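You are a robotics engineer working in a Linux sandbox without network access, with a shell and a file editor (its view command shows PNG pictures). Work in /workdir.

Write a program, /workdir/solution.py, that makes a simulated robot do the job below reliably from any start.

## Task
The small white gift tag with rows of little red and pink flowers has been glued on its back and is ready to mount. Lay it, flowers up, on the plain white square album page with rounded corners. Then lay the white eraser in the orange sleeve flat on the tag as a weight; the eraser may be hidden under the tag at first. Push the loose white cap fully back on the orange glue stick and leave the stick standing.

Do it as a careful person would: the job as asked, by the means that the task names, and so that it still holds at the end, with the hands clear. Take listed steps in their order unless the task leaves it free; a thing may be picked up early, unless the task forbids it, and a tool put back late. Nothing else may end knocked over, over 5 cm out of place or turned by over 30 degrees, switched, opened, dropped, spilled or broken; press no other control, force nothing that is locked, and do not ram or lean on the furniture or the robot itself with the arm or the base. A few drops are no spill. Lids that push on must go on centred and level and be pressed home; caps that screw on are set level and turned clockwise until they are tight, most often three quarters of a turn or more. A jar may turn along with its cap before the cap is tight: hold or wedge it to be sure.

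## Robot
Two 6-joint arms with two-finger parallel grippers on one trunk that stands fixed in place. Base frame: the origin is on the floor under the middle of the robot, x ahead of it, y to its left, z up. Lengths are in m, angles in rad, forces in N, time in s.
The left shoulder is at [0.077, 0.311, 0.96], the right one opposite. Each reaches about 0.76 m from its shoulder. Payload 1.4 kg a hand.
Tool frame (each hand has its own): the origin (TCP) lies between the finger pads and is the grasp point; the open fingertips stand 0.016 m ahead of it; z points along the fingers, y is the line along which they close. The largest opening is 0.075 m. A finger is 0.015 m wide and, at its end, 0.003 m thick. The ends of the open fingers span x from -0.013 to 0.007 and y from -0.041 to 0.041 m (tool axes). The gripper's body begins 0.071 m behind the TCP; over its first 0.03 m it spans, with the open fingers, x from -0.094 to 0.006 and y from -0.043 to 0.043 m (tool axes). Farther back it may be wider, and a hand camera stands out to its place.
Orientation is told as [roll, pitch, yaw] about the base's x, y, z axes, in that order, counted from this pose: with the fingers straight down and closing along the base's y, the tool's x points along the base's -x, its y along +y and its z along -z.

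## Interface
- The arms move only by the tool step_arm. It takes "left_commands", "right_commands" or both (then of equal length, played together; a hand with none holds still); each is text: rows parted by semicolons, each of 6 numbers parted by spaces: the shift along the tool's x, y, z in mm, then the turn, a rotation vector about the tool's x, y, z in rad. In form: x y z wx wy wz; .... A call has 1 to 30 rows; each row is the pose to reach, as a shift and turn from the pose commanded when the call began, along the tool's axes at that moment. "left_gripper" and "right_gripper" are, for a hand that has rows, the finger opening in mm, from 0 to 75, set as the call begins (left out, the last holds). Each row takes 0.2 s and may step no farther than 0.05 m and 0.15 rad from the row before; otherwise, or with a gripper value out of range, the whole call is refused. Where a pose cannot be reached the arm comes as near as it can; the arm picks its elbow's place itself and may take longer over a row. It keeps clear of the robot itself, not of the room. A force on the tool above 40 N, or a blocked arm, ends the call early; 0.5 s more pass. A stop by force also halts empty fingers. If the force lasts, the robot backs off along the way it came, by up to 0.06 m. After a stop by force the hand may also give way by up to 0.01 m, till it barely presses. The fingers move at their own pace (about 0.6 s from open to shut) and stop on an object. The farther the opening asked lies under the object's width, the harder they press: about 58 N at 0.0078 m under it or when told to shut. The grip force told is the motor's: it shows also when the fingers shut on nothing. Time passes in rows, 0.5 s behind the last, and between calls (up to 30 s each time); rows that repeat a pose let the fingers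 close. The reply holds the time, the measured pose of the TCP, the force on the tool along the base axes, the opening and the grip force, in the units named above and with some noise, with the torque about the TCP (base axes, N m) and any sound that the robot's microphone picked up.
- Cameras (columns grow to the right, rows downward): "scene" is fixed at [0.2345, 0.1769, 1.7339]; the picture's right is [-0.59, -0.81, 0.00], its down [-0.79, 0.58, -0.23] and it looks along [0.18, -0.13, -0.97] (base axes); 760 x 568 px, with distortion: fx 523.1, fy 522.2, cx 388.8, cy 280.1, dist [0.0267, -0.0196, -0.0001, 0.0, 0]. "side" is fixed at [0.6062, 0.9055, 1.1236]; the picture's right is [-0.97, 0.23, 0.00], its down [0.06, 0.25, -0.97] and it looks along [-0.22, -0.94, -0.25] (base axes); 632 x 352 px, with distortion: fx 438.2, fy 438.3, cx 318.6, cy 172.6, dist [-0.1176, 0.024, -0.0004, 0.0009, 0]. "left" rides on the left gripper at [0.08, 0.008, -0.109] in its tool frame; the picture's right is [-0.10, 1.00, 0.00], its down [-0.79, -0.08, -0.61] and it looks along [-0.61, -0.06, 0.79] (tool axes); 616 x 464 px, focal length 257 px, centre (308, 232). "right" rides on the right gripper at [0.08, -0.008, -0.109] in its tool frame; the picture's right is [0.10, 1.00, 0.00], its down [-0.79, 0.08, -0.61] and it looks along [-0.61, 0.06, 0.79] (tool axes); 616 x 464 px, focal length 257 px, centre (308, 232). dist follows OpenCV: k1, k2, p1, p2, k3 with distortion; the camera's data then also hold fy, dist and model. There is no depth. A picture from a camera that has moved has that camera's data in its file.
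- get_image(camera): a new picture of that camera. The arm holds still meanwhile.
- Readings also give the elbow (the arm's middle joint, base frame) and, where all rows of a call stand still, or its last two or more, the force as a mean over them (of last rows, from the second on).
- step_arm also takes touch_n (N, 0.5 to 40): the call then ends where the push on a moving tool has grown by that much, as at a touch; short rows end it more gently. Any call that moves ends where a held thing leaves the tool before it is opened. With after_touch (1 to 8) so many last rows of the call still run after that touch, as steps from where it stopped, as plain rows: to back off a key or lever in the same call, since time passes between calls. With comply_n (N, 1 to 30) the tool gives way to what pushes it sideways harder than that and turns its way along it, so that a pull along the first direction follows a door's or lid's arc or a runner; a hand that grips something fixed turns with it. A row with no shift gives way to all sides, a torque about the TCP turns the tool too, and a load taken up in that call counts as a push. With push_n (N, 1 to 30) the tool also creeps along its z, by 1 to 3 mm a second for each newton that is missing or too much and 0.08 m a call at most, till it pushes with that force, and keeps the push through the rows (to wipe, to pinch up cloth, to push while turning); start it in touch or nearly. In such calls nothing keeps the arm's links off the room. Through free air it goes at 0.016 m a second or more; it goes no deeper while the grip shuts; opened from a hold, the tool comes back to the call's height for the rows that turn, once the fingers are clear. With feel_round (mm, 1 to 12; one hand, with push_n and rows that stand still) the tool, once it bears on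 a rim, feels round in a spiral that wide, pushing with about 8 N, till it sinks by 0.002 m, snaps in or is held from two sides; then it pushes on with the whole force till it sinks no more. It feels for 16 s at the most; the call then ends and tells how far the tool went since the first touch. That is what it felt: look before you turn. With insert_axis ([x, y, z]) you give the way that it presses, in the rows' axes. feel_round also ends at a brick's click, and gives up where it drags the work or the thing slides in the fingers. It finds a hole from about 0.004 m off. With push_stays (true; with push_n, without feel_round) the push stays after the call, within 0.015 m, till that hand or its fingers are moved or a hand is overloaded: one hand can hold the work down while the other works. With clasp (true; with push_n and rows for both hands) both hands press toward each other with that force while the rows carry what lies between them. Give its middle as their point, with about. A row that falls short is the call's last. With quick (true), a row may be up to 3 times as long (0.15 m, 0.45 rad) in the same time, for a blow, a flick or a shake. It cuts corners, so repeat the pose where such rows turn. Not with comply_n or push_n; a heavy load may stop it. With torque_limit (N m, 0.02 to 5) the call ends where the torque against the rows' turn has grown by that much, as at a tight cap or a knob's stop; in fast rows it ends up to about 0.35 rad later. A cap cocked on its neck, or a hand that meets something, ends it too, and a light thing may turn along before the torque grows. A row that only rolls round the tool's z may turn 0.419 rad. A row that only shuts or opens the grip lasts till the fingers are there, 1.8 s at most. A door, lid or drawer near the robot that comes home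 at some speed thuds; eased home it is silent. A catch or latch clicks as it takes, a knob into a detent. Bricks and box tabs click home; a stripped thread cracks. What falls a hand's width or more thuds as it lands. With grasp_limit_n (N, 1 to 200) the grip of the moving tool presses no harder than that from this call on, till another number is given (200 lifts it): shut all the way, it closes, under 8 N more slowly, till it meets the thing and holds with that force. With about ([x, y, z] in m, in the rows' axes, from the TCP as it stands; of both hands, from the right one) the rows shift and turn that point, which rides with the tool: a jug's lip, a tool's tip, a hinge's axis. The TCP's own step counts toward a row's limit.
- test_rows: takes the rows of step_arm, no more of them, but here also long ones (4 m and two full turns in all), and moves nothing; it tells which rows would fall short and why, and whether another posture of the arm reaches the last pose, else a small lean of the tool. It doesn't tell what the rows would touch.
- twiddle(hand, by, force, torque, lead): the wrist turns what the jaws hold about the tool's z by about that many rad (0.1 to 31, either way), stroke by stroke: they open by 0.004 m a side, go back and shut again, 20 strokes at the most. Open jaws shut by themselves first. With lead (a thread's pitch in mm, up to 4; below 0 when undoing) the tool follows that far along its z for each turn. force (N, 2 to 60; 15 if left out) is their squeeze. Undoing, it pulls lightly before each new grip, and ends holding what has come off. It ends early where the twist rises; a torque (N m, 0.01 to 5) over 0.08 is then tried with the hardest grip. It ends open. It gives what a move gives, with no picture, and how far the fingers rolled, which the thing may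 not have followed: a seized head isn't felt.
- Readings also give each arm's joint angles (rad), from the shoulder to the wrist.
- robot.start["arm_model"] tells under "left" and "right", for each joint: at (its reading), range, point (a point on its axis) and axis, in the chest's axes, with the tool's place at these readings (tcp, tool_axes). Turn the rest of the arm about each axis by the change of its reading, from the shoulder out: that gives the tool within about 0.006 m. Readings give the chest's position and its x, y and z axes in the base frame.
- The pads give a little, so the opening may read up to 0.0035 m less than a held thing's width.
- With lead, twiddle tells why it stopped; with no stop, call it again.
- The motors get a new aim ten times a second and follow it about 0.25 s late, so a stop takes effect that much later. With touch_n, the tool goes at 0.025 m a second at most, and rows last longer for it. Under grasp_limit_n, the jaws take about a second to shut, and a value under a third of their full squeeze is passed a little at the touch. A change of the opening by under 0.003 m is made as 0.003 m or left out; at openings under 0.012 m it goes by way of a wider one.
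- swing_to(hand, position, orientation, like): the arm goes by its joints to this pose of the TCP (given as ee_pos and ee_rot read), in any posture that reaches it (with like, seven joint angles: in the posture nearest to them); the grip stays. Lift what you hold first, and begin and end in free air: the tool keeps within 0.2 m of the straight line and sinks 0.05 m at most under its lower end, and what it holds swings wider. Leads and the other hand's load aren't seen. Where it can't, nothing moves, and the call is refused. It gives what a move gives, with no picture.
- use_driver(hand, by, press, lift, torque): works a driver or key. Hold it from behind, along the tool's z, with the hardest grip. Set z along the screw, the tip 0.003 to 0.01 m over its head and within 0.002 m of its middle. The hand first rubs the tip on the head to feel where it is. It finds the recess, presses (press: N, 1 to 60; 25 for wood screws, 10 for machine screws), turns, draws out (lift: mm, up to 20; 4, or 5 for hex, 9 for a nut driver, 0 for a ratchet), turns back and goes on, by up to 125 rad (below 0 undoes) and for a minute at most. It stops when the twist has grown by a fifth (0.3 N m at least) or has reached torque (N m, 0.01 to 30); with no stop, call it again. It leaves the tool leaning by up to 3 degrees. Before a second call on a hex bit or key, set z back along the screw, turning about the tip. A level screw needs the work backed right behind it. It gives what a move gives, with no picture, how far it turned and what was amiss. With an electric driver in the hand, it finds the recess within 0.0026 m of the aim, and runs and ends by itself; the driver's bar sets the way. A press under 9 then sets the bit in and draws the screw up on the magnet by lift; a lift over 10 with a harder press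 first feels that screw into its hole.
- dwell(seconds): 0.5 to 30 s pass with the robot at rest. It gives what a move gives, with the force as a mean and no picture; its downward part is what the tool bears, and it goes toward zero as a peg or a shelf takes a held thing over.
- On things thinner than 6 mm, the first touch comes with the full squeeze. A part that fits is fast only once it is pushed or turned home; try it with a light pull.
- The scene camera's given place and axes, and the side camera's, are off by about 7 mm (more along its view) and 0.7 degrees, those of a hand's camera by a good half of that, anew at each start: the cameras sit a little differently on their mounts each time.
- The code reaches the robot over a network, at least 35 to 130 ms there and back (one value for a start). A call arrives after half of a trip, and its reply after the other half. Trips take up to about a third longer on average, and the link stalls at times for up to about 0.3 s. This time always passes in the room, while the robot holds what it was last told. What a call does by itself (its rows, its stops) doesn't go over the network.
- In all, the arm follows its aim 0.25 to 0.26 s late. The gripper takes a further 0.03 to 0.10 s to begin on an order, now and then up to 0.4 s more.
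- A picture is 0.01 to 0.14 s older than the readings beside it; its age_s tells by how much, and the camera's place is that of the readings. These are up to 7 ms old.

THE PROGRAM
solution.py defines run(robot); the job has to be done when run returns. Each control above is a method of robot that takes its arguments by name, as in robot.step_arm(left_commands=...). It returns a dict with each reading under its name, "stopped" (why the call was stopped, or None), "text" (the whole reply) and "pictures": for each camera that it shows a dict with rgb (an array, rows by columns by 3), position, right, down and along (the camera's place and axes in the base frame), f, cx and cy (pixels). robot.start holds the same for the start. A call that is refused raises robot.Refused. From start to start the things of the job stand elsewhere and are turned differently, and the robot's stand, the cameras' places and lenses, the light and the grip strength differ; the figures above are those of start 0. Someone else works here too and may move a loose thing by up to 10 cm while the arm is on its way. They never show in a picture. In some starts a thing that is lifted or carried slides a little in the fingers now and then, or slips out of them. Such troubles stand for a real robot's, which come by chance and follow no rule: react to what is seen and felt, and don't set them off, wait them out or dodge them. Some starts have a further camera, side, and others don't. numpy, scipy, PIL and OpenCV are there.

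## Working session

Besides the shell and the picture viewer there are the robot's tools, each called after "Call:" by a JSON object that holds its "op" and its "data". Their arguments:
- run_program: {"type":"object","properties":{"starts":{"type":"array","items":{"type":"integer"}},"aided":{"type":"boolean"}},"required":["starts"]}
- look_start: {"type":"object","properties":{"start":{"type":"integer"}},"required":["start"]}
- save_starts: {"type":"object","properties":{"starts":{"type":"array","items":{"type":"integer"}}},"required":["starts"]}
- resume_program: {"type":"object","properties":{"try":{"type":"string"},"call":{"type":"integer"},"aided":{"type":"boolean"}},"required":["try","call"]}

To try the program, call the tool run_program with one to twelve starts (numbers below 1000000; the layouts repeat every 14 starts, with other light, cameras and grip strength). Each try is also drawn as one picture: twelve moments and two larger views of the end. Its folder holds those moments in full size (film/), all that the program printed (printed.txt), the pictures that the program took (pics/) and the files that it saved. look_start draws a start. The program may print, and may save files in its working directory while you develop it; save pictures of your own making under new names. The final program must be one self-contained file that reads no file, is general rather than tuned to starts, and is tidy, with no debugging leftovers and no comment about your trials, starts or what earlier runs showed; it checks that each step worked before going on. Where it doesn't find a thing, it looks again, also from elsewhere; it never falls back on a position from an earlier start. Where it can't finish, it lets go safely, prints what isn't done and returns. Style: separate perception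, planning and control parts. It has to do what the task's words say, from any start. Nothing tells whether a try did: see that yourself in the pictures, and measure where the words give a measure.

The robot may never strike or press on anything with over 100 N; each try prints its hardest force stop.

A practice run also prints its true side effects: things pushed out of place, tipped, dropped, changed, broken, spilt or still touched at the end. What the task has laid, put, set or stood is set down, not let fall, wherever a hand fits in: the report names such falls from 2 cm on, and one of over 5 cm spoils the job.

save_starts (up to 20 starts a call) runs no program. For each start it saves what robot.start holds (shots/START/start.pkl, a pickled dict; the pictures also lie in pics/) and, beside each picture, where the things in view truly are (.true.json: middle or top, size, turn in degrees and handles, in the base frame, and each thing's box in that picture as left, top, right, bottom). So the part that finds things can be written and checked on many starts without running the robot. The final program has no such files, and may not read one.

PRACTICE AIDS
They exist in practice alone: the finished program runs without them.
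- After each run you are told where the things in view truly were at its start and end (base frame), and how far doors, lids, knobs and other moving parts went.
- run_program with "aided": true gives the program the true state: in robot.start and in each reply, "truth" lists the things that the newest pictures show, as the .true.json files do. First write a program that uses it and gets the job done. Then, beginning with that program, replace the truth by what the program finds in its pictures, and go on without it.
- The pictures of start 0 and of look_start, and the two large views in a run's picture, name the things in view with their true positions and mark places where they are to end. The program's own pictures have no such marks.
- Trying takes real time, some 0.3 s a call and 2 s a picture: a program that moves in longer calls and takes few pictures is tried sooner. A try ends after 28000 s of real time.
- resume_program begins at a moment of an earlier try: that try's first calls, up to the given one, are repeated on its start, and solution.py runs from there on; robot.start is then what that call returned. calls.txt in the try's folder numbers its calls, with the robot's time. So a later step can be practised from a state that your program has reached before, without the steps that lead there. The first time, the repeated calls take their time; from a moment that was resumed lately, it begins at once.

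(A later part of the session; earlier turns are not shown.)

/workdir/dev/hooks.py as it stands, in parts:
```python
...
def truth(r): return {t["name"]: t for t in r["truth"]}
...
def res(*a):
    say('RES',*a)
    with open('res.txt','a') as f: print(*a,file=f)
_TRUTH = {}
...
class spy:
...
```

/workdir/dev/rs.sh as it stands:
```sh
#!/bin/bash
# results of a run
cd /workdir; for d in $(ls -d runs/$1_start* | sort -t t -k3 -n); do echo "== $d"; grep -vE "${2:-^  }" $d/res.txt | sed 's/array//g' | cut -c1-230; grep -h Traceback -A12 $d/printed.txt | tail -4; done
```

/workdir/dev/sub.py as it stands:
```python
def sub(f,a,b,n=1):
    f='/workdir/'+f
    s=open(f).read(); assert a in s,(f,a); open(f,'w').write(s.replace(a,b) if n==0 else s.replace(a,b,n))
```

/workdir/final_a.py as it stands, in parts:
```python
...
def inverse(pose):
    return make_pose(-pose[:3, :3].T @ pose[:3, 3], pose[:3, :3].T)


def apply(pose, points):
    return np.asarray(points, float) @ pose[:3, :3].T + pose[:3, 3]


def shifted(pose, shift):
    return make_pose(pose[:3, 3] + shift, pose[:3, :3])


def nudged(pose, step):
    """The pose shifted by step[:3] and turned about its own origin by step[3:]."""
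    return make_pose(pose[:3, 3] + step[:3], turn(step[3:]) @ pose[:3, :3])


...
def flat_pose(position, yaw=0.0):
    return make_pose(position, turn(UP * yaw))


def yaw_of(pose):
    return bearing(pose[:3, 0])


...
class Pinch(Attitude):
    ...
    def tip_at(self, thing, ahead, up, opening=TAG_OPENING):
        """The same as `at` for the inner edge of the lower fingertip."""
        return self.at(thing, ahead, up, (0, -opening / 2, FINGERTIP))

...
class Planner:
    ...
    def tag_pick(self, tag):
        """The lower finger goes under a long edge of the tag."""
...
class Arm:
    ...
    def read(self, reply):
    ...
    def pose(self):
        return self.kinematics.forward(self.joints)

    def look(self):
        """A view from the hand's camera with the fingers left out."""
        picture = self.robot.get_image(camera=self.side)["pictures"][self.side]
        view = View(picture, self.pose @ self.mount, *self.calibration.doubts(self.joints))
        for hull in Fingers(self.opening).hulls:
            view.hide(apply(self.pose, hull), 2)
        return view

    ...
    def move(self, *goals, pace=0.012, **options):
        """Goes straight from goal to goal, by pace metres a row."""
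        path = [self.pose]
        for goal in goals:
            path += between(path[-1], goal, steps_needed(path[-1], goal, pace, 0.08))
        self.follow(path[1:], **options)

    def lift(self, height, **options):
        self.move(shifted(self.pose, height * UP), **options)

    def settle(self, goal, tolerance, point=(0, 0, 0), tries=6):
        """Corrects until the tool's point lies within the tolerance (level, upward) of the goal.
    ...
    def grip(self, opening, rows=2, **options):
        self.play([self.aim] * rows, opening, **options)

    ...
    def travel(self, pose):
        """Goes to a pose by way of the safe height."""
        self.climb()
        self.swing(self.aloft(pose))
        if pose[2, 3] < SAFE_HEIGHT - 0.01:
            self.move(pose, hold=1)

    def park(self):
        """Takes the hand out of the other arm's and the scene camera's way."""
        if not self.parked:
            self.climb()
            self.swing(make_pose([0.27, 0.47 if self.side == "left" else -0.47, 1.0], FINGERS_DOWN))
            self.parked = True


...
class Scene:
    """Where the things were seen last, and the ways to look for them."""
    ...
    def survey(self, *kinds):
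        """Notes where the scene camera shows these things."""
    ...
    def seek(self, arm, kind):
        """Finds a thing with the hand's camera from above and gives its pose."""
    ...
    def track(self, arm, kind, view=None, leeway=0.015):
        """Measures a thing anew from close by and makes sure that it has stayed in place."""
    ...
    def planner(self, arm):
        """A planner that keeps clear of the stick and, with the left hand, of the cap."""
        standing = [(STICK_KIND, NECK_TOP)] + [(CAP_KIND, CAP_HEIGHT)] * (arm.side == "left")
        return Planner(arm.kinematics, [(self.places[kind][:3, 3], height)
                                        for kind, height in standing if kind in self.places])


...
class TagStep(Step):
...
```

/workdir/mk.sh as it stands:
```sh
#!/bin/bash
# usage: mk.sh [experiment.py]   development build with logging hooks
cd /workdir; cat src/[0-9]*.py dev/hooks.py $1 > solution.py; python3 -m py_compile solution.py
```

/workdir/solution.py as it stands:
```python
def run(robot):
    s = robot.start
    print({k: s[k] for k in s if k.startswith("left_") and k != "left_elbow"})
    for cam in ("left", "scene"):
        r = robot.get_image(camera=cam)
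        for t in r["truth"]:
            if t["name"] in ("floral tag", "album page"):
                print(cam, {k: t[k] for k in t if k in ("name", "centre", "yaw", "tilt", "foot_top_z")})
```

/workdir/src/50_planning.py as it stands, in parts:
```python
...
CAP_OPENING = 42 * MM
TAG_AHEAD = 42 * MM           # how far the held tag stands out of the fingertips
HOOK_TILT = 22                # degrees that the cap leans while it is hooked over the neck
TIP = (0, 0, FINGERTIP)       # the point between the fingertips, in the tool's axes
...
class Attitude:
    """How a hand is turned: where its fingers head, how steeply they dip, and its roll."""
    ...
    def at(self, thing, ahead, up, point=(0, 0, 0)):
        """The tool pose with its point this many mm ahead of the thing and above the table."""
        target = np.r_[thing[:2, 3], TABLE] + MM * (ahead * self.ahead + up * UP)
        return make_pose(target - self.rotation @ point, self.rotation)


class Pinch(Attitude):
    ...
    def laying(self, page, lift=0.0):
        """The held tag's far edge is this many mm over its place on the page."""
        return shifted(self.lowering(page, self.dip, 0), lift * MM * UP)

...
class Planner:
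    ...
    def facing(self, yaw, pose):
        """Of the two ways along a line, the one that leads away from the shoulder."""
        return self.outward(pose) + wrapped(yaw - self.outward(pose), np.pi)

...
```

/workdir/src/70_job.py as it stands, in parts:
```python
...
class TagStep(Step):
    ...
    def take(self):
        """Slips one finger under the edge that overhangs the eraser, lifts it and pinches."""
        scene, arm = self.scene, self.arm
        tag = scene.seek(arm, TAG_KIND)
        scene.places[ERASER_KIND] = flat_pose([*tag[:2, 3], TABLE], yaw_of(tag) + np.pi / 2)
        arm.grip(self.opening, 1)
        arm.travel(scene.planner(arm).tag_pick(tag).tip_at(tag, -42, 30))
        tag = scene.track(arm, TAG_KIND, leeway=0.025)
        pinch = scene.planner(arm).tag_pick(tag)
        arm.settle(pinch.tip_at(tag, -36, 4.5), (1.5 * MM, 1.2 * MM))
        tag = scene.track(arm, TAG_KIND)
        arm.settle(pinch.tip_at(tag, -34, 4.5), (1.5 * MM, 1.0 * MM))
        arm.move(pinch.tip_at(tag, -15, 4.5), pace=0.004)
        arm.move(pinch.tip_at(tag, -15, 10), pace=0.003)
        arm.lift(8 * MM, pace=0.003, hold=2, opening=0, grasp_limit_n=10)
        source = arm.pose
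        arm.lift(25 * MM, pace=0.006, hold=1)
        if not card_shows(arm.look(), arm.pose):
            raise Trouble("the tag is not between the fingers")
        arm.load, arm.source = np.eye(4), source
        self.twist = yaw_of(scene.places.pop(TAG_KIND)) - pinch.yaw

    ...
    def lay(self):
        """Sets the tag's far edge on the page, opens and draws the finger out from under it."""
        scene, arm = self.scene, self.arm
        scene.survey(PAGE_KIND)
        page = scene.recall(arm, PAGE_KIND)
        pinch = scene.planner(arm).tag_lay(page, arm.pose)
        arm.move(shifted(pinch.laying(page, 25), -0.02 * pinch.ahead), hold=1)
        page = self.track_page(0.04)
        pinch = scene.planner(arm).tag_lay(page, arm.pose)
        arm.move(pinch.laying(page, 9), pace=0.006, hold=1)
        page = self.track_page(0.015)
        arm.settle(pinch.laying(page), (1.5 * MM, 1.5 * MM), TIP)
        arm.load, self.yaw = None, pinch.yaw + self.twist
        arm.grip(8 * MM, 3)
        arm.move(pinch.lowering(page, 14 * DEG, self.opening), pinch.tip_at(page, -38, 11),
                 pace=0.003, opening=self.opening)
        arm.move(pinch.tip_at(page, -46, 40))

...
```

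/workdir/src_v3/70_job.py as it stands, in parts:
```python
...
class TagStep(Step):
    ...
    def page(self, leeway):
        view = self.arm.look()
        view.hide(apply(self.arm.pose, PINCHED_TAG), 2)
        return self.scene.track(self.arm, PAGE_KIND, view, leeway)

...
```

Call:
{"op": "resume_program", "data": {"try": "042_start108", "call": 28, "aided": true}}

```text
start 108: the program ran to its end; ended at 33 s after 2 calls; force stops 0; side effects: none; picture: runs/048_start108/film.png
truly, at the start (base frame, m): floral tag middle [0.499, 0.21, 0.772], turned -90.0 degrees; album page middle [0.482, -0.049, 0.76], turned 90.0 degrees; eraser middle [0.5, 0.21, 0.766], turned -90.0 degrees; glue stick middle [0.491, -0.258, 0.803], turned -103.0 degrees; glue core middle [0.491, -0.258, 0.823], slid to -0.0 (shut 0.0, open 0.012); glue stick cap middle [0.44, -0.2, 0.777], turned -90.0 degrees; glue stick knob middle [0.491, -0.258, 0.764], turned to -0.0 degrees (shut 0.0, open 720.0)
truly, at the end (base frame, m): floral tag middle [0.497, -0.051, 0.761], turned -91.0 degrees; album page middle [0.496, -0.049, 0.76], turned 92.0 degrees; eraser middle [0.499, 0.21, 0.766], turned -90.0 degrees; glue stick middle [0.491, -0.258, 0.803], turned -103.0 degrees; glue stick cap middle [0.44, -0.2, 0.777], turned -90.0 degrees; glue stick knob middle [0.491, -0.258, 0.764], turned to -0.0 degrees (shut 0.0, open 720.0); glue core middle [0.491, -0.258, 0.823], slid to -0.0 (shut 0.0, open 0.012); bone folder middle [0.786, -0.111, 0.765], turned -174.0 degrees; pear card middle [0.775, -0.168, 0.776], turned 23.0 degrees; clip jaw middle [0.769, 0.102, 0.768], turned to 2.0 degrees (shut 0.0, open 32.0); glue bottle middle [0.801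, 0.064, 0.782], turned 146.0 degrees; offcut card middle [0.779, -0.221, 0.76], turned 19.0 degrees; booklet cover middle [0.814, 0.092, 0.764], turned to -0.0 degrees (shut 0.0, open 178.0); booklet middle [0.814, 0.093, 0.763], turned -78.0 degrees; cutting mat middle [0.85, 0.05, 0.761], turned -90.0 degrees; floral-backed gift tag middle [0.83, 0.116, 0.765], turned -177.0 degrees
truly, parts that move: glue core slides from 0 (shut) to 12 (open) mm: -0 at the start, -0 to -0 on the way, -0 at the end; glue stick knob turns from 0 (shut) to 720 (open) degrees: -0 at the start, -0 to -0 on the way, -0 at the end; clip jaw turns from 0 (shut) to 32 (open) degrees: 2 at the start, 2 to 2 on the way, 2 at the end; booklet cover turns from 0 (shut) to 178 (open) degrees: -0 at the start, -0 to -0 on the way, -0 at the end
{'left_ee_pos': [0.437, -0.0558, 0.7863], 'left_ee_rot': [1.033, 0.051, -1.594], 'left_force': [1.9, -1.9, -2.0], 'left_wrist_torque': [0.02, 0.01, -0.06], 'left_width': 0.014, 'left_grip_force': 0.0, 'left_joint angles': [1.044, 0.984, 0.0, 1.625, -0.164, 2.412, -0.901]}
left {'name': 'floral tag', 'centre': [0.497, -0.051, 0.761], 'yaw': -91.0, 'tilt': 0, 'foot_top_z': [0.76, 0.761]}
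left {'name': 'album page', 'centre': [0.496, -0.049, 0.76], 'yaw': 92.0, 'tilt': 0, 'foot_top_z': [0.76, 0.76]}
scene {'name': 'floral tag', 'centre': [0.497, -0.051, 0.761], 'yaw': -91.0, 'tilt': 0, 'foot_top_z': [0.76, 0.761]}
scene {'name': 'album page', 'centre': [0.496, -0.049, 0.76], 'yaw': 92.0, 'tilt': 0, 'foot_top_z': [0.76, 0.76]}
```

```bash
cd /workdir; cat > dev/x10.py <<'E'
def take(self, inn, fwd, low=4.5):
    scene, arm = self.scene, self.arm
    tag = scene.seek(arm, TAG_KIND)
    arm.grip(self.opening, 1)
    arm.travel(scene.planner(arm).tag_pick(tag).tip_at(tag, -42, 30))
    tag = scene.track(arm, TAG_KIND, leeway=0.025)
    pinch = scene.planner(arm).tag_pick(tag)
    arm.settle(pinch.tip_at(tag, -36, low), (1.5 * MM, 1.2 * MM))
    tag = scene.track(arm, TAG_KIND)
    t0 = np.array(_LAST['floral tag']['centre']); bias = tag[:3, 3] - t0
    arm.settle(pinch.tip_at(tag, -34, low), (1.5 * MM, 1.0 * MM))
    def tell(what):
        arm.look(); t = _LAST.get('floral tag'); e = _LAST.get('eraser')
        tip = apply(arm.pose, (0, -arm.opening / 2, FINGERTIP)) - bias
        if t: res('   ', what, 'tip', ((tip - t0) / MM).round(1), 'tag', ((t['centre'] - t0) / MM).round(), t['tilt'], 'depth %.1f' % (25 - (t['centre'] - tip) @ arm.pose[:3, 2] / MM), e and ((e['centre'] - t0) / MM).round())
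    arm.move(pinch.tip_at(tag, inn, low), pace=0.004); tell('in  ')
    arm.move(pinch.tip_at(tag, inn + fwd / 3, 10), pace=0.003); tell('up  ')
    arm.move(shifted(arm.pose, 8 * MM * UP + fwd * 2 / 3 * MM * pinch.ahead), pace=0.003, hold=2, opening=0, grasp_limit_n=10); tell('shut')
    source = arm.pose
    arm.lift(25 * MM, pace=0.006, hold=1); tell('lift %s %s' % (inn, fwd))
    arm.load, arm.source = np.eye(4), source
    arm.move(source, pace=0.004); arm.load = None
    arm.move(pinch.tip_at(tag, inn, 8), pace=0.003, opening=self.opening)
    arm.move(pinch.tip_at(tag, inn, 4.5), pinch.tip_at(tag, -40, 4.5), pace=0.003)
def run(robot):
    robot = spy(robot)
    scene, left = Scene(robot), Arm(robot, "left")
    step = TagStep(scene, left); scene.survey(TAG_KIND)
    for v in ((-15, 0), (-15, 5), (-15, 10), (-12, 5)):
        try: take(step, *v)
        except Trouble as t: res('TROUBLE', t); break
    left.park()
E
./mk.sh dev/x10.py
```

```text
(no output)
```

Call:
{"op": "run_program", "data": {"starts": [0,4,8], "aided": true}}

```text
start 0: the program ran to its end; ended at 84 s after 84 calls; force stops 0; side effects: none; picture: runs/049_start0/film.png
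truly, at the start (base frame, m): floral tag middle [0.549, 0.26, 0.772], turned -90.0 degrees; album page middle [0.501, -0.004, 0.76], turned -84.0 degrees; eraser middle [0.55, 0.26, 0.766], turned -90.0 degrees; glue stick middle [0.564, -0.086, 0.803], turned 30.0 degrees; glue stick cap middle [0.49, -0.15, 0.777], turned -90.0 degrees; glue core middle [0.564, -0.086, 0.823], slid to -0.0 (shut 0.0, open 0.012); glue stick knob middle [0.564, -0.086, 0.764], turned to -0.0 degrees (shut 0.0, open 720.0)
truly, at the end (base frame, m): floral tag middle [0.568, 0.259, 0.769], turned -90.0 degrees; album page middle [0.501, -0.004, 0.76], turned -84.0 degrees; eraser middle [0.55, 0.26, 0.766], turned -90.0 degrees; glue stick middle [0.564, -0.086, 0.803], turned 30.0 degrees; glue stick cap middle [0.49, -0.15, 0.777], turned -90.0 degrees; glue core middle [0.564, -0.086, 0.823], slid to -0.0 (shut 0.0, open 0.012); glue stick knob middle [0.564, -0.086, 0.764], turned to -0.0 degrees (shut 0.0, open 720.0)
truly, parts that move: glue core slides from 0 (shut) to 12 (open) mm: -0 at the start, -0 to -0 on the way, -0 at the end; glue stick knob turns from 0 (shut) to 720 (open) degrees: -0 at the start, -0 to -0 on the way, -0 at the end; clip jaw turns from 0 (shut) to 32 (open) degrees: 2 at the start, 2 to 2 on the way, 2 at the end; tag end turns from 0 (shut) to 80 (open) degrees: 0 at the start, 0 to 0 on the way, -0 at the end; tin lid turns from 0 (shut) to 115 (open) degrees: -0 at the start, -0 to -0 on the way, -0 at the end; booklet cover turns from 0 (shut) to 178 (open) degrees: -0 at the start, -0 to -0 on the way, -0 at the end; tag end turns from 0 (shut) to 80 (open) degrees: 0 at the start, 0 to 0 on the way, 0 at the end; tag end turns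 from 0 (shut) to 80 (open) degrees: 0 at the start, 0 to 0 on the way, 0 at the end

start 4: the program ran to its end; ended at 106 s after 98 calls; force stops 0; side effects: none; picture: runs/049_start4/film.png
truly, at the start (base frame, m): floral tag middle [0.499, 0.21, 0.772], turned -90.0 degrees; album page middle [0.586, -0.077, 0.76], turned -80.0 degrees; eraser middle [0.5, 0.21, 0.766], turned -90.0 degrees; glue stick middle [0.453, -0.326, 0.803], turned -100.0 degrees; glue core middle [0.453, -0.326, 0.823], slid to -0.0 (shut 0.0, open 0.012); glue stick cap middle [0.44, -0.2, 0.777], turned -90.0 degrees; glue stick knob middle [0.453, -0.326, 0.764], turned to -0.0 degrees (shut 0.0, open 720.0); plain gift tag middle [0.683, 0.415, 0.76], turned 121.0 degrees
truly, at the end (base frame, m): floral tag middle [0.528, 0.209, 0.768], turned -91.0 degrees; album page middle [0.586, -0.077, 0.76], turned -80.0 degrees; eraser middle [0.508, 0.21, 0.766], turned -91.0 degrees; glue stick middle [0.453, -0.326, 0.803], turned -100.0 degrees; glue core middle [0.453, -0.326, 0.823], slid to -0.0 (shut 0.0, open 0.012); glue stick cap middle [0.44, -0.2, 0.777], turned -90.0 degrees; glue stick knob middle [0.453, -0.326, 0.764], turned to -0.0 degrees (shut 0.0, open 720.0)
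truly, parts that move: glue core slides from 0 (shut) to 12 (open) mm: -0 at the start, -0 to -0 on the way, -0 at the end; glue stick knob turns from 0 (shut) to 720 (open) degrees: -0 at the start, -0 to -0 on the way, -0 at the end; clip jaw turns from 0 (shut) to 32 (open) degrees: 2 at the start, 2 to 2 on the way, 2 at the end; tag end turns from 0 (shut) to 80 (open) degrees: 0 at the start, 0 to 0 on the way, 0 at the end; tin lid turns from 0 (shut) to 115 (open) degrees: -0 at the start, -0 to -0 on the way, -0 at the end; booklet cover turns from 0 (shut) to 178 (open) degrees: -0 at the start, -0 to -0 on the way, -0 at the end; tag end turns from 0 (shut) to 80 (open) degrees: 0 at the start, 0 to 0 on the way, 0 at the end; tag end turns from 0 (shut) to 80 (open) degrees: 0 at the start, 0 to 0 on the way, 0 at the end

start 8: the program ran to its end; ended at 118 s after 112 calls; force stops 0; side effects: none; picture: runs/049_start8/film.png
truly, at the start (base frame, m): floral tag middle [0.549, 0.21, 0.772], turned -90.0 degrees; album page middle [0.571, 0.095, 0.76], turned 118.0 degrees; eraser middle [0.55, 0.21, 0.766], turned -90.0 degrees; glue stick middle [0.464, -0.254, 0.803], turned 128.0 degrees; glue core middle [0.464, -0.254, 0.823], slid to -0.0 (shut 0.0, open 0.012); glue stick knob middle [0.464, -0.254, 0.764], turned to -0.0 degrees (shut 0.0, open 720.0); glue stick cap middle [0.49, -0.2, 0.777], turned -90.0 degrees
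truly, at the end (base frame, m): floral tag middle [0.583, 0.209, 0.768], turned -91.0 degrees; album page middle [0.571, 0.095, 0.76], turned 118.0 degrees; eraser middle [0.561, 0.21, 0.766], turned -91.0 degrees; glue stick middle [0.464, -0.254, 0.803], turned 128.0 degrees; glue core middle [0.464, -0.254, 0.823], slid to -0.0 (shut 0.0, open 0.012); glue stick knob middle [0.464, -0.254, 0.764], turned to -0.0 degrees (shut 0.0, open 720.0); glue stick cap middle [0.49, -0.2, 0.777], turned -90.0 degrees
truly, parts that move: glue core slides from 0 (shut) to 12 (open) mm: -0 at the start, -0 to -0 on the way, -0 at the end; glue stick knob turns from 0 (shut) to 720 (open) degrees: -0 at the start, -0 to -0 on the way, -0 at the end; clip jaw turns from 0 (shut) to 32 (open) degrees: 2 at the start, 2 to 2 on the way, 2 at the end; tag end turns from 0 (shut) to 80 (open) degrees: 0 at the start, 0 to 0 on the way, -0 at the end; tin lid turns from 0 (shut) to 115 (open) degrees: -0 at the start, -0 to -0 on the way, -0 at the end; booklet cover turns from 0 (shut) to 178 (open) degrees: -0 at the start, -0 to -0 on the way, -0 at the end; tag end turns from 0 (shut) to 80 (open) degrees: 0 at the start, 0 to 0 on the way, 0 at the end; tag end turns from 0 (shut) to 80 (open) degrees: 0 at the start, 0 to 0 on the way, 0 at the end
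```

```bash
cd /workdir; dev/rs.sh 049 'rests'
```

```text
== runs/049_start0
    in   tip [-15.   -1.2  -7.4] tag [0. 0. 0.] 0 depth 15.9 [ 1.  0. -6.]
    up   tip [-15.8  -0.   -4.2] tag [0. 0. 0.] 1 depth 13.7 [ 1.  0. -6.]
    shut tip [-9.7 -0.5 14.5] tag [3. 0. 6.] 30 depth 9.8 [ 1.  0. -6.]
    lift -15 0 tip [-10.4  -0.6  39.1] tag [ 2.  0. 30.] 30 depth 9.7 [ 1.  0. -6.]
    in   tip [-14.3  -0.1  -7.5] tag [0. 0. 0.] 0 depth 16.6 [-2.  0. -6.]
    up   tip [-13.7  -0.2  -3.7] tag [1. 0. 0.] 3 depth 14.3 [-2.  0. -6.]
    shut tip [-4.8 -1.2 13.4] tag [ 5. -1.  7.] 30 depth 13.4 [-2.  0. -6.]
    lift -15 5 tip [-5.7 -1.2 38.1] tag [ 4. -1. 31.] 30 depth 13.1 [-2.  0. -6.]
TROUBLE the left arm refused a move (it found no way there; nothing moved)
== runs/049_start4
    in   tip [-14.7  -0.6  -7.4] tag [0. 0. 0.] 0 depth 16.1 [ 1.  0. -6.]
    up   tip [-15.6   0.2  -3.2] tag [1. 0. 0.] 3 depth 12.4 [ 1.  0. -6.]
    shut tip [-11.1  -0.2  13.3] tag [3. 0. 5.] 30 depth 8.7 [ 1.  0. -6.]
    lift -15 0 tip [-11.   -0.8  38.2] tag [ 3.  0. 30.] 30 depth 8.8 [ 1.  0. -6.]
    in   tip [-14.2  -0.5  -6.7] tag [0. 0. 0.] 0 depth 16.2 [-2.  1. -6.]
    up   tip [-13.9  -0.4  -3.8] tag [0. 0. 0.] 4 depth 15.0 [-2.  1. -6.]
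    shut tip [-4.6 -1.9 13.3] tag [ 6. -1.  7.] 30 depth 12.6 [-2.  1. -6.]
    lift -15 5 tip [-4.6 -2.1 39.1] tag [ 6.  0. 32.] 30 depth 12.3 [-2.  1. -6.]
    in   tip [-14.5  -0.9  -8.1] tag [3. 0. 0.] 0 depth 14.1 [-4.  1. -6.]
    up   tip [-11.5  -0.9  -2.5] tag [6. 0. 0.] 4 depth 11.3 [-2.  1. -6.]
    shut tip [-1.5 -2.2 10.5] tag [12.  0.  2.] 31 depth 9.1 [ 1.  1. -6.]
    lift -15 10 tip [-2.5 -2.9 35.8] tag [11.  1. 27.] 31 depth 8.9 [ 1.  1. -6.]
TROUBLE the floral tag is no longer in its place
== runs/049_start8
    in   tip [-15.1  -0.7  -7.3] tag [0. 0. 0.] 0 depth 15.8 [ 1.  0. -6.]
    up   tip [-15.8   0.4  -3.4] tag [1. 0. 0.] 2 depth 12.3 [ 1.  0. -6.]
    shut tip [-10.2  -0.2  14.6] tag [4. 0. 5.] 30 depth 7.9 [ 1.  0. -6.]
    lift -15 0 tip [-10.1  -0.1  40. ] tag [ 4.  0. 31.] 30 depth 8.3 [ 1.  0. -6.]
    in   tip [-14.8  -0.5  -6.7] tag [0. 0. 0.] 0 depth 15.7 [-3.  0. -6.]
    up   tip [-13.6  -0.6  -3.2] tag [1. 0. 0.] 4 depth 14.1 [-3.  0. -6.]
    shut tip [-6.3 -1.1 11.6] tag [7. 0. 3.] 30 depth 9.2 [ 0.  0. -6.]
    lift -15 5 tip [-6.7 -1.6 35.9] tag [ 6.  0. 28.] 30 depth 10.1 [ 0.  0. -6.]
    in   tip [-15.2  -1.   -7.9] tag [1. 0. 0.] 0 depth 15.1 [-5.  0. -6.]
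    up   tip [-12.6  -1.4  -3.9] tag [3. 0. 0.] 2 depth 13.6 [-2.  0. -6.]
    shut tip [-2.3 -2.9 10. ] tag [11. -1.  1.] 30 depth 9.0 [ 2.  0. -6.]
    lift -15 10 tip [-2.6 -3.4 34.8] tag [11. -1. 26.] 30 depth 8.9 [ 2.  0. -6.]
TROUBLE the floral tag is not to be seen
```

```bash
cd /workdir; tail -14 runs/049_start0/dev.txt | cut -c1-220; tail -12 runs/049_start0/calls.txt
```

```text
    fits floral tag [(0.89, 1.0, 0), (0.64, 1.0, 1), (0.57, 1.0, 0)]
    l t 78.7 p [513.2  84.7 903.5] lag [ 0.1  3.9 -3.7] lead [-7.  9. -4.  9. -0. -4.] F [ 0.1 -0.8  0.3] w 14.0 g 0.0  
    l t 79.5 p [512.   87.5 902.5] lag [ 1.2  1.  -2.6] lead [-2.  8. -5.  1.  1. -3.] F [-4.6  2.1 -0.7] w 14.0 g 0.0  
    PIC 24 left
    fits floral tag [(0.11, 1.0, 0), (0.05, 1.0, 0), (0.03, 1.0, 0)]
    fits floral tag [(0.36, 1.0, 1), (0.32, 1.0, 1)]
    l t 81.2 p [529.6 473.5 895. ] lag [ 0.2 -2.6  5.1] lead [  2. -14.   5.   1.  -7.   6.] F [-2.1  0.6 -2.2] w 14.0 g 0.1  
    l t 82.0 p [529.9 472.9 895.2] lag [-0.1 -2.   4.9] lead [  1. -14.   6.  -0.  -7.   7.] F [ 2.2  1.4 -0.7] w 14.0 g 0.1  
    PIC 25 left
    fits floral tag [(0.0, 1.0, 0), (0.0, 1.0, 0), (0.0, 1.0, 0)]
    fits floral tag [(0.44, 0.74, 1), (0.19, 0.87, 1)]
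RES TROUBLE the left arm refused a move (it found no way there; nothing moved)
    l t 83.6 p [ 268.9  469.3 1001. ] lag [ 1.1  0.7 -0.9] lead [-2. -1.  4. -9. -4. -5.] F [2.9 1.  2.3] w 14.0 g 0.1  
    l t 84.4 p [ 269.4  469.8 1000.8] lag [ 0.6  0.2 -0.7] lead [-1. -2.  4. -7. -4. -5.] F [1.7 0.5 1.7] w 14.0 g 0.1  
72 75.0 s get_image
73 76.4 s swing_to
74 77.3 s step_arm
75 77.4 s get_image
76 78.7 s swing_to
77 79.5 s step_arm
78 79.7 s get_image
79 81.2 s swing_to
80 82.0 s step_arm
81 82.1 s get_image
82 83.6 s swing_to
83 84.4 s step_arm
```

```bash
cd /workdir; python3 - <<'E'
import sys; sys.path.insert(0,'dev')
from sub import sub
sub('src/70_job.py','''        arm.move(pinch.tip_at(tag, -15, 10), pace=0.003)
        arm.lift(8 * MM, pace=0.003, hold=2, opening=0, grasp_limit_n=10)
''','''        arm.move(pinch.tip_at(tag, -13.5, 10), pace=0.003)
        arm.move(shifted(arm.pose, MM * (3 * pinch.ahead + 8 * UP)), pace=0.003, hold=2,
                 opening=0, grasp_limit_n=10)
''')
sub('src/70_job.py','arm.move(pinch.laying(page, 9), pace=0.006, hold=1)','arm.move(pinch.laying(page, 13), pace=0.006, hold=1)')
sub('src/70_job.py','arm.settle(pinch.laying(page), (1.5','arm.settle(pinch.laying(page, 4), (1.5')
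sub('src/50_planning.py','TAG_AHEAD = 42 * MM ','TAG_AHEAD = 40 * MM ')
E
cat > dev/x11.py <<'E'
PAGES=[(501,-4),(464,-14),(594,105),(531,76),(586,-77),(452,8),(531,-38),(446,28),(571,95),(499,16),(482,-49),(523,34),(674,-7),(559,62)]
def layout(robot):
    p=np.array(truth(robot.start)['album page']['centre'][:2])/MM
    return int(np.argmin([np.linalg.norm(p-q) for q in PAGES]))
def tpose(n): t=_TRUTH[n]; return flat_pose(t['centre'], t['yaw']*DEG)
def tell(arm,w): 
    arm.look(); res(w, *["%s %s/%s/%s" % (n.split()[-1], (np.array(_TRUTH[n]["centre"]) / MM).round().astype(int).tolist(), round(_TRUTH[n]["yaw"]), _TRUTH[n].get("tilt")) for n in ("floral tag", "album page", "eraser")], 'tip', (apply(arm.pose,TIP)/MM).round(), 'F', arm.force)
def drag(step, goal_of, depth):
    scene, arm = step.scene, step.arm
    tag = tpose('floral tag') @ flat_pose([0,0,0], np.pi/2); goal = goal_of(tag)
    pl = scene.planner(arm)
    hand = Attitude(pl.facing(yaw_of(tag), tag), 80*DEG)
    arm.grip(30*MM); arm.travel(hand.at(tag, 0, 30, TIP))
    start = hand.at(tag, 0, -depth, TIP)
    arm.move(start, pace=0.005); tell(arm, '  down')
    arm.move(flat_pose(goal[:3,3]*[1,1,0], yaw_of(goal)) @ inverse(flat_pose(tag[:3,3]*[1,1,0], yaw_of(tag))) @ start, pace=0.006, hold=1); tell(arm, '  drawn')
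    arm.lift(0.04, pace=0.006); tell(arm, 'goal %s %d ->' % ((goal[:2,3]/MM).round(), yaw_of(goal)/DEG-90))
def run(robot):
    k = layout(robot); robot = spy(robot)
    scene, arm, right = Scene(robot), Arm(robot, "left"), Arm(robot, 'right'); right.park()
    step = TagStep(scene, arm); scene.survey(TAG_KIND, PAGE_KIND); step.take()
    src = tpose('eraser')[:3,3]; page = tpose('album page'); d = (page[:3,3]-src)*[1,1,0]; L=np.linalg.norm(d)
    dist = {0: .12, 4: .15, 6: L-.045, 10: L-.03, 1: L-.05, 12: 0.035}[k]
    arm.move(shifted(arm.pose, d/L*dist), hold=1); arm.grip(30*MM, 4); arm.load=None; arm.move(shifted(arm.pose, [-.02,0,0])); arm.lift(.05); tell(arm, 'dropped')
    if k in (0, 4, 12):
        drag(step, lambda t: nudged(t, np.array([-.06,-.03,0,0,0,40*DEG])), 8)
        drag(step, lambda t: nudged(t, np.array([-.02,0,0,0,0,-40*DEG])), 5)
    elif k in (6, 10):
        drag(step, lambda t: shifted(t, page[:3,3]-t[:3,3]), 6)
    else:
        drag(step, lambda t: shifted(t, -d/L*.08), 6)
    arm.park()
E
./mk.sh dev/x11.py
```

```text
(no output)
```

Call:
{"op": "run_program", "data": {"starts": [0,1,4,6,10,12], "aided": true}}

```text
start 0: the program ran to its end; ended at 64 s after 50 calls; force stops 0; side effects: none; picture: runs/050_start0/film.png
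truly, at the start (base frame, m): floral tag middle [0.549, 0.26, 0.772], turned -90.0 degrees; album page middle [0.501, -0.004, 0.76], turned -84.0 degrees; eraser middle [0.55, 0.26, 0.766], turned -90.0 degrees; glue stick middle [0.564, -0.086, 0.803], turned 30.0 degrees; glue stick cap middle [0.49, -0.15, 0.777], turned -90.0 degrees; glue core middle [0.564, -0.086, 0.823], slid to -0.0 (shut 0.0, open 0.012); glue stick knob middle [0.564, -0.086, 0.764], turned to -0.0 degrees (shut 0.0, open 720.0)
truly, at the end (base frame, m): floral tag middle [0.57, 0.143, 0.76], turned -84.0 degrees; album page middle [0.501, -0.004, 0.76], turned -84.0 degrees; eraser middle [0.55, 0.26, 0.766], turned -90.0 degrees; glue stick middle [0.564, -0.086, 0.803], turned 30.0 degrees; glue stick cap middle [0.49, -0.15, 0.777], turned -90.0 degrees
truly, parts that move: glue core slides from 0 (shut) to 12 (open) mm: -0 at the start, -0 to -0 on the way, -0 at the end; glue stick knob turns from 0 (shut) to 720 (open) degrees: -0 at the start, -0 to -0 on the way, -0 at the end; clip jaw turns from 0 (shut) to 32 (open) degrees: 2 at the start, 2 to 2 on the way, 2 at the end; tag end turns from 0 (shut) to 80 (open) degrees: 0 at the start, 0 to 0 on the way, 0 at the end; tin lid turns from 0 (shut) to 115 (open) degrees: -0 at the start, -0 to -0 on the way, -0 at the end; booklet cover turns from 0 (shut) to 178 (open) degrees: -0 at the start, -0 to -0 on the way, -0 at the end; tag end turns from 0 (shut) to 80 (open) degrees: -0 at the start, -0 to -0 on the way, -0 at the end; tag end turns from 0 (shut) to 80 (open) degrees: -0 at the start, -0 to -0 on the way, -0 at the end

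start 1: the program ran to its end; ended at 51 s after 40 calls; force stops 0; side effects: none; picture: runs/050_start1/film.png
truly, at the start (base frame, m): floral tag middle [0.499, 0.26, 0.772], turned -90.0 degrees; album page middle [0.464, -0.014, 0.76], turned -2.0 degrees; eraser middle [0.5, 0.26, 0.766], turned -90.0 degrees; glue stick middle [0.477, -0.237, 0.803], turned -41.0 degrees; glue stick cap middle [0.44, -0.15, 0.777], turned -90.0 degrees; glue core middle [0.477, -0.237, 0.823], slid to -0.0 (shut 0.0, open 0.012); glue stick knob middle [0.477, -0.237, 0.764], turned to -0.0 degrees (shut 0.0, open 720.0)
truly, at the end (base frame, m): floral tag middle [0.487, 0.084, 0.76], turned -89.0 degrees; album page middle [0.472, 0.022, 0.76], turned -1.0 degrees; eraser middle [0.5, 0.26, 0.766], turned -90.0 degrees; glue stick middle [0.477, -0.237, 0.803], turned -41.0 degrees; glue core middle [0.477, -0.237, 0.823], slid to -0.0 (shut 0.0, open 0.012); glue stick knob middle [0.477, -0.237, 0.764], turned to -0.0 degrees (shut 0.0, open 720.0); glue stick cap middle [0.44, -0.15, 0.777], turned -90.0 degrees
truly, parts that move: glue core slides from 0 (shut) to 12 (open) mm: -0 at the start, -0 to -0 on the way, -0 at the end; glue stick knob turns from 0 (shut) to 720 (open) degrees: -0 at the start, -0 to -0 on the way, -0 at the end; tag end turns from 0 (shut) to 80 (open) degrees: 0 at the start, 0 to 0 on the way, 0 at the end; clip jaw turns from 0 (shut) to 32 (open) degrees: 2 at the start, 2 to 2 on the way, 2 at the end; tin lid turns from 0 (shut) to 115 (open) degrees: -0 at the start, -0 to -0 on the way, -0 at the end; booklet cover turns from 0 (shut) to 178 (open) degrees: -0 at the start, -0 to -0 on the way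, -0 at the end; tag end turns from 0 (shut) to 80 (open) degrees: 0 at the start, 0 to 0 on the way, 0 at the end; tag end turns from 0 (shut) to 80 (open) degrees: -0 at the start, -0 to -0 on the way, -0 at the end

start 4: the program ran to its end; ended at 63 s after 50 calls; force stops 0; side effects: none; picture: runs/050_start4/film.png
truly, at the start (base frame, m): floral tag middle [0.499, 0.21, 0.772], turned -90.0 degrees; album page middle [0.586, -0.077, 0.76], turned -80.0 degrees; eraser middle [0.5, 0.21, 0.766], turned -90.0 degrees; glue stick middle [0.453, -0.326, 0.803], turned -100.0 degrees; glue core middle [0.453, -0.326, 0.823], slid to -0.0 (shut 0.0, open 0.012); glue stick cap middle [0.44, -0.2, 0.777], turned -90.0 degrees; glue stick knob middle [0.453, -0.326, 0.764], turned to -0.0 degrees (shut 0.0, open 720.0); plain gift tag middle [0.683, 0.415, 0.76], turned 121.0 degrees
truly, at the end (base frame, m): floral tag middle [0.496, 0.003, 0.76], turned -85.0 degrees; album page middle [0.586, -0.077, 0.76], turned -80.0 degrees; eraser middle [0.5, 0.21, 0.766], turned -90.0 degrees; glue stick middle [0.453, -0.326, 0.803], turned -100.0 degrees; glue core middle [0.453, -0.326, 0.823], slid to -0.0 (shut 0.0, open 0.012); glue stick knob middle [0.453, -0.326, 0.764], turned to -0.0 degrees (shut 0.0, open 720.0); glue stick cap middle [0.44, -0.2, 0.777], turned -90.0 degrees
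truly, parts that move: glue core slides from 0 (shut) to 12 (open) mm: -0 at the start, -0 to -0 on the way, -0 at the end; glue stick knob turns from 0 (shut) to 720 (open) degrees: -0 at the start, -0 to -0 on the way, -0 at the end; clip jaw turns from 0 (shut) to 32 (open) degrees: 2 at the start, 2 to 2 on the way, 2 at the end; tag end turns from 0 (shut) to 80 (open) degrees: 0 at the start, 0 to 0 on the way, -0 at the end; tin lid turns from 0 (shut) to 115 (open) degrees: -0 at the start, -0 to -0 on the way, -0 at the end; booklet cover turns from 0 (shut) to 178 (open) degrees: -0 at the start, -0 to -0 on the way, -0 at the end; tag end turns from 0 (shut) to 80 (open) degrees: 0 at the start, 0 to 0 on the way, 0 at the end; tag end turns from 0 (shut) to 80 (open) degrees: -0 at the start, -0 to -0 on the way, -0 at the end

start 6: the program ran to its end; ended at 49 s after 39 calls; force stops 0; side effects: none; picture: runs/050_start6/film.png
truly, at the start (base frame, m): floral tag middle [0.499, 0.26, 0.772], turned -90.0 degrees; album page middle [0.531, -0.038, 0.76], turned 34.0 degrees; eraser middle [0.5, 0.26, 0.766], turned -90.0 degrees; glue stick middle [0.603, -0.134, 0.803], turned 88.0 degrees; glue stick cap middle [0.44, -0.15, 0.777], turned -90.0 degrees; glue core middle [0.603, -0.134, 0.823], slid to -0.0 (shut 0.0, open 0.012); glue stick knob middle [0.603, -0.134, 0.764], turned to -0.0 degrees (shut 0.0, open 720.0)
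truly, at the end (base frame, m): floral tag middle [0.527, 0.012, 0.761], turned -92.0 degrees; album page middle [0.531, -0.038, 0.76], turned 34.0 degrees; eraser middle [0.5, 0.26, 0.766], turned -90.0 degrees; glue stick middle [0.603, -0.134, 0.803], turned 88.0 degrees; glue stick cap middle [0.44, -0.15, 0.777], turned -90.0 degrees
truly, parts that move: glue core slides from 0 (shut) to 12 (open) mm: -0 at the start, -0 to -0 on the way, -0 at the end; glue stick knob turns from 0 (shut) to 720 (open) degrees: -0 at the start, -0 to -0 on the way, -0 at the end; tag end turns from 0 (shut) to 80 (open) degrees: 0 at the start, 0 to 0 on the way, 0 at the end; clip jaw turns from 0 (shut) to 32 (open) degrees: 2 at the start, 2 to 2 on the way, 2 at the end; tin lid turns from 0 (shut) to 115 (open) degrees: -0 at the start, -0 to -0 on the way, -0 at the end; booklet cover turns from 0 (shut) to 178 (open) degrees: -0 at the start, -0 to -0 on the way, -0 at the end; tag end turns from 0 (shut) to 80 (open) degrees: -0 at the start, -0 to -0 on the way, -0 at the end; tag end turns from 0 (shut) to 80 (open) degrees: 0 at the start, 0 to 0 on the way, 0 at the end

start 10: the program ran to its end; ended at 53 s after 46 calls; force stops 0; side effects: none; picture: runs/050_start10/film.png
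truly, at the start (base frame, m): floral tag middle [0.499, 0.21, 0.772], turned -90.0 degrees; album page middle [0.482, -0.049, 0.76], turned 90.0 degrees; eraser middle [0.5, 0.21, 0.766], turned -90.0 degrees; glue stick middle [0.491, -0.258, 0.803], turned -103.0 degrees; glue core middle [0.491, -0.258, 0.823], slid to -0.0 (shut 0.0, open 0.012); glue stick cap middle [0.44, -0.2, 0.777], turned -90.0 degrees; glue stick knob middle [0.491, -0.258, 0.764], turned to -0.0 degrees (shut 0.0, open 720.0)
truly, at the end (base frame, m): floral tag middle [0.487, -0.021, 0.761], turned -94.0 degrees; album page middle [0.482, -0.05, 0.76], turned 90.0 degrees; eraser middle [0.5, 0.21, 0.766], turned -90.0 degrees; glue stick middle [0.491, -0.258, 0.803], turned -103.0 degrees; glue core middle [0.491, -0.258, 0.823], slid to -0.0 (shut 0.0, open 0.012); glue stick knob middle [0.491, -0.258, 0.764], turned to -0.0 degrees (shut 0.0, open 720.0); glue stick cap middle [0.44, -0.2, 0.777], turned -90.0 degrees
truly, parts that move: glue core slides from 0 (shut) to 12 (open) mm: -0 at the start, -0 to -0 on the way, -0 at the end; glue stick knob turns from 0 (shut) to 720 (open) degrees: -0 at the start, -0 to -0 on the way, -0 at the end; tag end turns from 0 (shut) to 80 (open) degrees: 0 at the start, 0 to 0 on the way, 0 at the end; clip jaw turns from 0 (shut) to 32 (open) degrees: 2 at the start, 2 to 2 on the way, 2 at the end; tin lid turns from 0 (shut) to 115 (open) degrees: -0 at the start, -0 to -0 on the way, -0 at the end; booklet cover turns from 0 (shut) to 178 (open) degrees: -0 at the start, -0 to -0 on the way, -0 at the end; tag end turns from 0 (shut) to 80 (open) degrees: -0 at the start, -0 to -0 on the way, -0 at the end; tag end turns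 from 0 (shut) to 80 (open) degrees: -0 at the start, -0 to -0 on the way, -0 at the end

start 12: the program ran to its end; ended at 60 s after 50 calls; force stops 0; side effects: none; picture: runs/050_start12/film.png
truly, at the start (base frame, m): floral tag middle [0.549, 0.21, 0.772], turned -90.0 degrees; album page middle [0.674, -0.007, 0.76], turned -150.0 degrees; eraser middle [0.55, 0.21, 0.766], turned -90.0 degrees; glue stick middle [0.543, -0.143, 0.803], turned -72.0 degrees; glue stick cap middle [0.49, -0.2, 0.777], turned -90.0 degrees; glue core middle [0.543, -0.143, 0.823], slid to -0.0 (shut 0.0, open 0.012); glue stick knob middle [0.543, -0.143, 0.764], turned to -0.0 degrees (shut 0.0, open 720.0)
truly, at the end (base frame, m): floral tag middle [0.521, 0.146, 0.768], turned -114.0 degrees; album page middle [0.674, -0.007, 0.76], turned -150.0 degrees; eraser middle [0.492, 0.179, 0.766], turned -78.0 degrees; glue stick middle [0.543, -0.143, 0.803], turned -72.0 degrees; glue stick cap middle [0.49, -0.2, 0.777], turned -90.0 degrees
truly, parts that move: glue core slides from 0 (shut) to 12 (open) mm: -0 at the start, -0 to -0 on the way, -0 at the end; glue stick knob turns from 0 (shut) to 720 (open) degrees: -0 at the start, -0 to -0 on the way, -0 at the end; clip jaw turns from 0 (shut) to 32 (open) degrees: 2 at the start, 2 to 2 on the way, 2 at the end; tag end turns from 0 (shut) to 80 (open) degrees: 0 at the start, 0 to 0 on the way, 0 at the end; tin lid turns from 0 (shut) to 115 (open) degrees: -0 at the start, -0 to -0 on the way, -0 at the end; booklet cover turns from 0 (shut) to 178 (open) degrees: -0 at the start, -0 to -0 on the way, -0 at the end; tag end turns from 0 (shut) to 80 (open) degrees: -0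 at the start, -0 to -0 on the way, -0 at the end; tag end turns from 0 (shut) to 80 (open) degrees: 0 at the start, 0 to 0 on the way, -0 at the end
```

```bash
cd /workdir; dev/rs.sh 050 'rests'
```

```text
== runs/050_start0
dropped tag [525, 141, 760]/-90/0 page [501, -4, 760]/-84/0 eraser [550, 260, 766]/-90/0 tip [498. 148. 860.] F [ 1.5 -0.3 -3.8]
  down tag [525, 141, 760]/-90/0 page [501, -4, 760]/-84/0 eraser [550, 260, 766]/-90/0 tip [524. 141. 762.] F [-1.1 -0.3  5.1]
  drawn tag [509, 133, 760]/-81/0 page [501, -4, 760]/-84/0 eraser [550, 260, 766]/-90/0 tip [487. 116. 764.] F [ 6.  -0.2  1.9]
goal [465. 111.] -50 -> tag [509, 133, 760]/-81/0 page [501, -4, 760]/-84/0 eraser [550, 260, 766]/-90/0 tip [487. 118. 804.] F [-2.9  2.1 -1.8]
  down tag [570, 143, 760]/-84/0 page [501, -4, 760]/-84/0 eraser [550, 260, 766]/-90/0 tip [506. 133. 762.] F [-3.3  1.2  4.9]
  drawn tag [570, 143, 760]/-84/0 page [501, -4, 760]/-84/0 eraser [550, 260, 766]/-90/0 tip [504. 128. 764.] F [ 5.8 -2.   0.1]
goal [489. 133.] -121 -> tag [570, 143, 760]/-84/0 page [501, -4, 760]/-84/0 eraser [550, 260, 766]/-90/0 tip [504. 130. 803.] F [ 1.2  0.3 -1.2]
== runs/050_start1
dropped tag [475, 35, 760]/-91/0 page [464, -14, 760]/-2/0 eraser [500, 260, 766]/-90/0 tip [439.  41. 852.] F [ 1.4  0.  -4. ]
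  down tag [475, 35, 760]/-91/0 page [464, -14, 760]/-2/0 eraser [500, 260, 766]/-90/0 tip [475.  35. 764.] F [ 6.6 -4.7  8.2]
  drawn tag [487, 84, 760]/-89/0 page [472, 22, 760]/-1/0 eraser [500, 260, 766]/-90/0 tip [491. 104. 765.] F [ 2.2 -2.2  1.4]
goal [485. 114.] -91 -> tag [487, 84, 760]/-89/0 page [472, 22, 760]/-1/0 eraser [500, 260, 766]/-90/0 tip [491. 103. 805.] F [ 2.2 -1.4 -2. ]
== runs/050_start4
dropped tag [538, 65, 760]/-89/0 page [586, -77, 760]/-80/0 eraser [500, 210, 766]/-90/0 tip [516.  61. 860.] F [ 0.4  0.2 -3.5]
  down tag [503, 17, 760]/-90/0 page [586, -77, 760]/-80/0 eraser [500, 210, 766]/-90/0 tip [534.  67. 764.] F [-3.8  1.5  5.7]
  drawn tag [499, 3, 760]/-83/0 page [586, -77, 760]/-80/0 eraser [500, 210, 766]/-90/0 tip [494.  38. 764.] F [ 8.1 -1.5  1.3]
goal [478.  35.] -49 -> tag [499, 3, 760]/-83/0 page [586, -77, 760]/-80/0 eraser [500, 210, 766]/-90/0 tip [496.  40. 805.] F [ 5.3 -3.7 -1.7]
  down tag [499, 3, 760]/-83/0 page [586, -77, 760]/-80/0 eraser [500, 210, 766]/-90/0 tip [503.   1. 770.] F [-2.9  3.2  5.7]
  drawn tag [496, 3, 760]/-85/0 page [586, -77, 760]/-80/0 eraser [500, 210, 766]/-90/0 tip [487.   1. 765.] F [ 3.3 -1.2  0.2]
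goal [479.   3.] -123 -> tag [496, 3, 760]/-85/0 page [586, -77, 760]/-80/0 eraser [500, 210, 766]/-90/0 tip [486.   3. 803.] F [-0.1  0.5 -1.5]
== runs/050_start6
dropped tag [527, 12, 761]/-92/1 page [531, -38, 760]/34/0 eraser [500, 260, 766]/-90/0 tip [506.  10. 856.] F [ 0.4 -0.7 -3. ]
  down tag [527, 12, 761]/-92/1 page [531, -38, 760]/34/0 eraser [500, 260, 766]/-90/0 tip [501.  27. 765.] F [-5.1  2.6  6.5]
  drawn tag [527, 12, 761]/-92/1 page [531, -38, 760]/34/0 eraser [500, 260, 766]/-90/0 tip [499.  15. 766.] F [-5.3  8.   6.3]
goal [531. -38.] -92 -> tag [527, 12, 761]/-92/1 page [531, -38, 760]/34/0 eraser [500, 260, 766]/-90/0 tip [507.  13. 826.] F [-2.6  2.1  2.7]
== runs/050_start10
dropped tag [487, -20, 761]/-94/0 page [482, -49, 760]/90/0 eraser [500, 210, 766]/-90/0 tip [456. -21. 857.] F [-0.3  1.2 -2.4]
  down tag [487, -20, 760]/-94/0 page [482, -49, 760]/90/0 eraser [500, 210, 766]/-90/0 tip [486. -21. 764.] F [-4.3  1.6  5.6]
  drawn tag [487, -21, 761]/-94/0 page [482, -50, 760]/90/0 eraser [500, 210, 766]/-90/0 tip [481. -35. 765.] F [-0.3  3.3  4. ]
goal [482. -49.] -94 -> tag [487, -21, 761]/-94/0 page [482, -50, 760]/90/0 eraser [500, 210, 766]/-90/0 tip [480. -33. 806.] F [-1.2  1.8 -1.9]
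== runs/050_start12
dropped tag [571, 181, 768]/-91/19 page [674, -7, 760]/-150/0 eraser [550, 210, 766]/-90/0 tip [540. 181. 859.] F [ 1.9 -0.9 -4.6]
  down tag [575, 180, 768]/-91/17 page [674, -7, 760]/-150/0 eraser [552, 210, 769]/-90/17 tip [577. 179. 770.] F [ 6.4 -1.9  7.2]
  drawn tag [524, 151, 768]/-77/18 page [674, -7, 760]/-150/0 eraser [495, 176, 766]/-76/0 tip [532. 152. 772.] F [ 6.1 -0.4  4. ]
goal [511. 151.] -51 -> tag [524, 151, 768]/-77/18 page [674, -7, 760]/-150/0 eraser [495, 176, 766]/-76/0 tip [532. 154. 810.] F [-3.7  0.3 -3. ]
  down tag [525, 151, 768]/-77/17 page [674, -7, 760]/-150/0 eraser [495, 176, 766]/-76/1 tip [525. 151. 770.] F [ 5.6 -1.9  8.3]
  drawn tag [522, 146, 768]/-114/16 page [674, -7, 760]/-150/0 eraser [492, 179, 766]/-78/0 tip [521. 145. 772.] F [ 5.6 -2.2  3.4]
goal [504. 151.] -117 -> tag [521, 146, 768]/-114/17 page [674, -7, 760]/-150/0 eraser [492, 179, 766]/-78/0 tip [521. 147. 812.] F [-0.8 -0.4 -2. ]
```

```bash
cd /workdir; python3 - <<'E'
s=open('dev/x11.py').read()
a=s.index('def drag'); 
s=s[:a]+'''def pull(step, yaw, dist, depth, dip=80):
    scene, arm = step.scene, step.arm
    hand = Attitude(yaw*DEG, dip*DEG); EDGE = (6*MM, 0, FINGERTIP)
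    arm.grip(36*MM)
    arm.travel(hand.at(tpose('floral tag'), 40, 30, EDGE)); arm.look()
    tag = tpose('floral tag') @ flat_pose([0,0,0], np.pi/2)
    far = (apply(tag, TAG.corners) - tag[:3,3]) @ hand.ahead / MM
    arm.move(hand.at(tag, far.max()+8, 20, EDGE), hold=1)
    arm.move(hand.at(tag, far.max()+8, -depth, EDGE), pace=0.005); tell(arm, '  down')
    arm.move(hand.at(tag, 25-dist, -depth, EDGE), pace=0.006, hold=1); tell(arm, '  drawn')
    arm.move(shifted(arm.pose, .01*hand.ahead+.03*UP), pace=0.006); tell(arm, 'goal %s %d ->' % (((tag[:3,3]-dist*MM*hand.ahead)[:2]/MM).round(), yaw-90))
def run(robot):
    k = layout(robot); robot = spy(robot)
    scene, arm, right = Scene(robot), Arm(robot, "left"), Arm(robot, 'right'); right.park()
    step = TagStep(scene, arm); scene.survey(TAG_KIND, PAGE_KIND); step.take()
    src = tpose('eraser')[:3,3]; page = tpose('album page'); d = (page[:3,3]-src)*[1,1,0]; L=np.linalg.norm(d)
    dist = {0: .12, 4: .15, 6: L-.055, 3: .1}[k]
    arm.move(shifted(arm.pose, d/L*dist), hold=1); arm.grip(30*MM, 4); arm.load=None; arm.move(shifted(arm.pose, [-.02,0,0])); arm.lift(.05); tell(arm, 'dropped')
    pull(step, -35, 40, 4)
    pull(step, 0, 50, 2 if k in (0,6) else 6)
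    arm.park()
'''
open('dev/x12.py','w').write(s)
E
./mk.sh dev/x12.py
```

```text
(no output)
```

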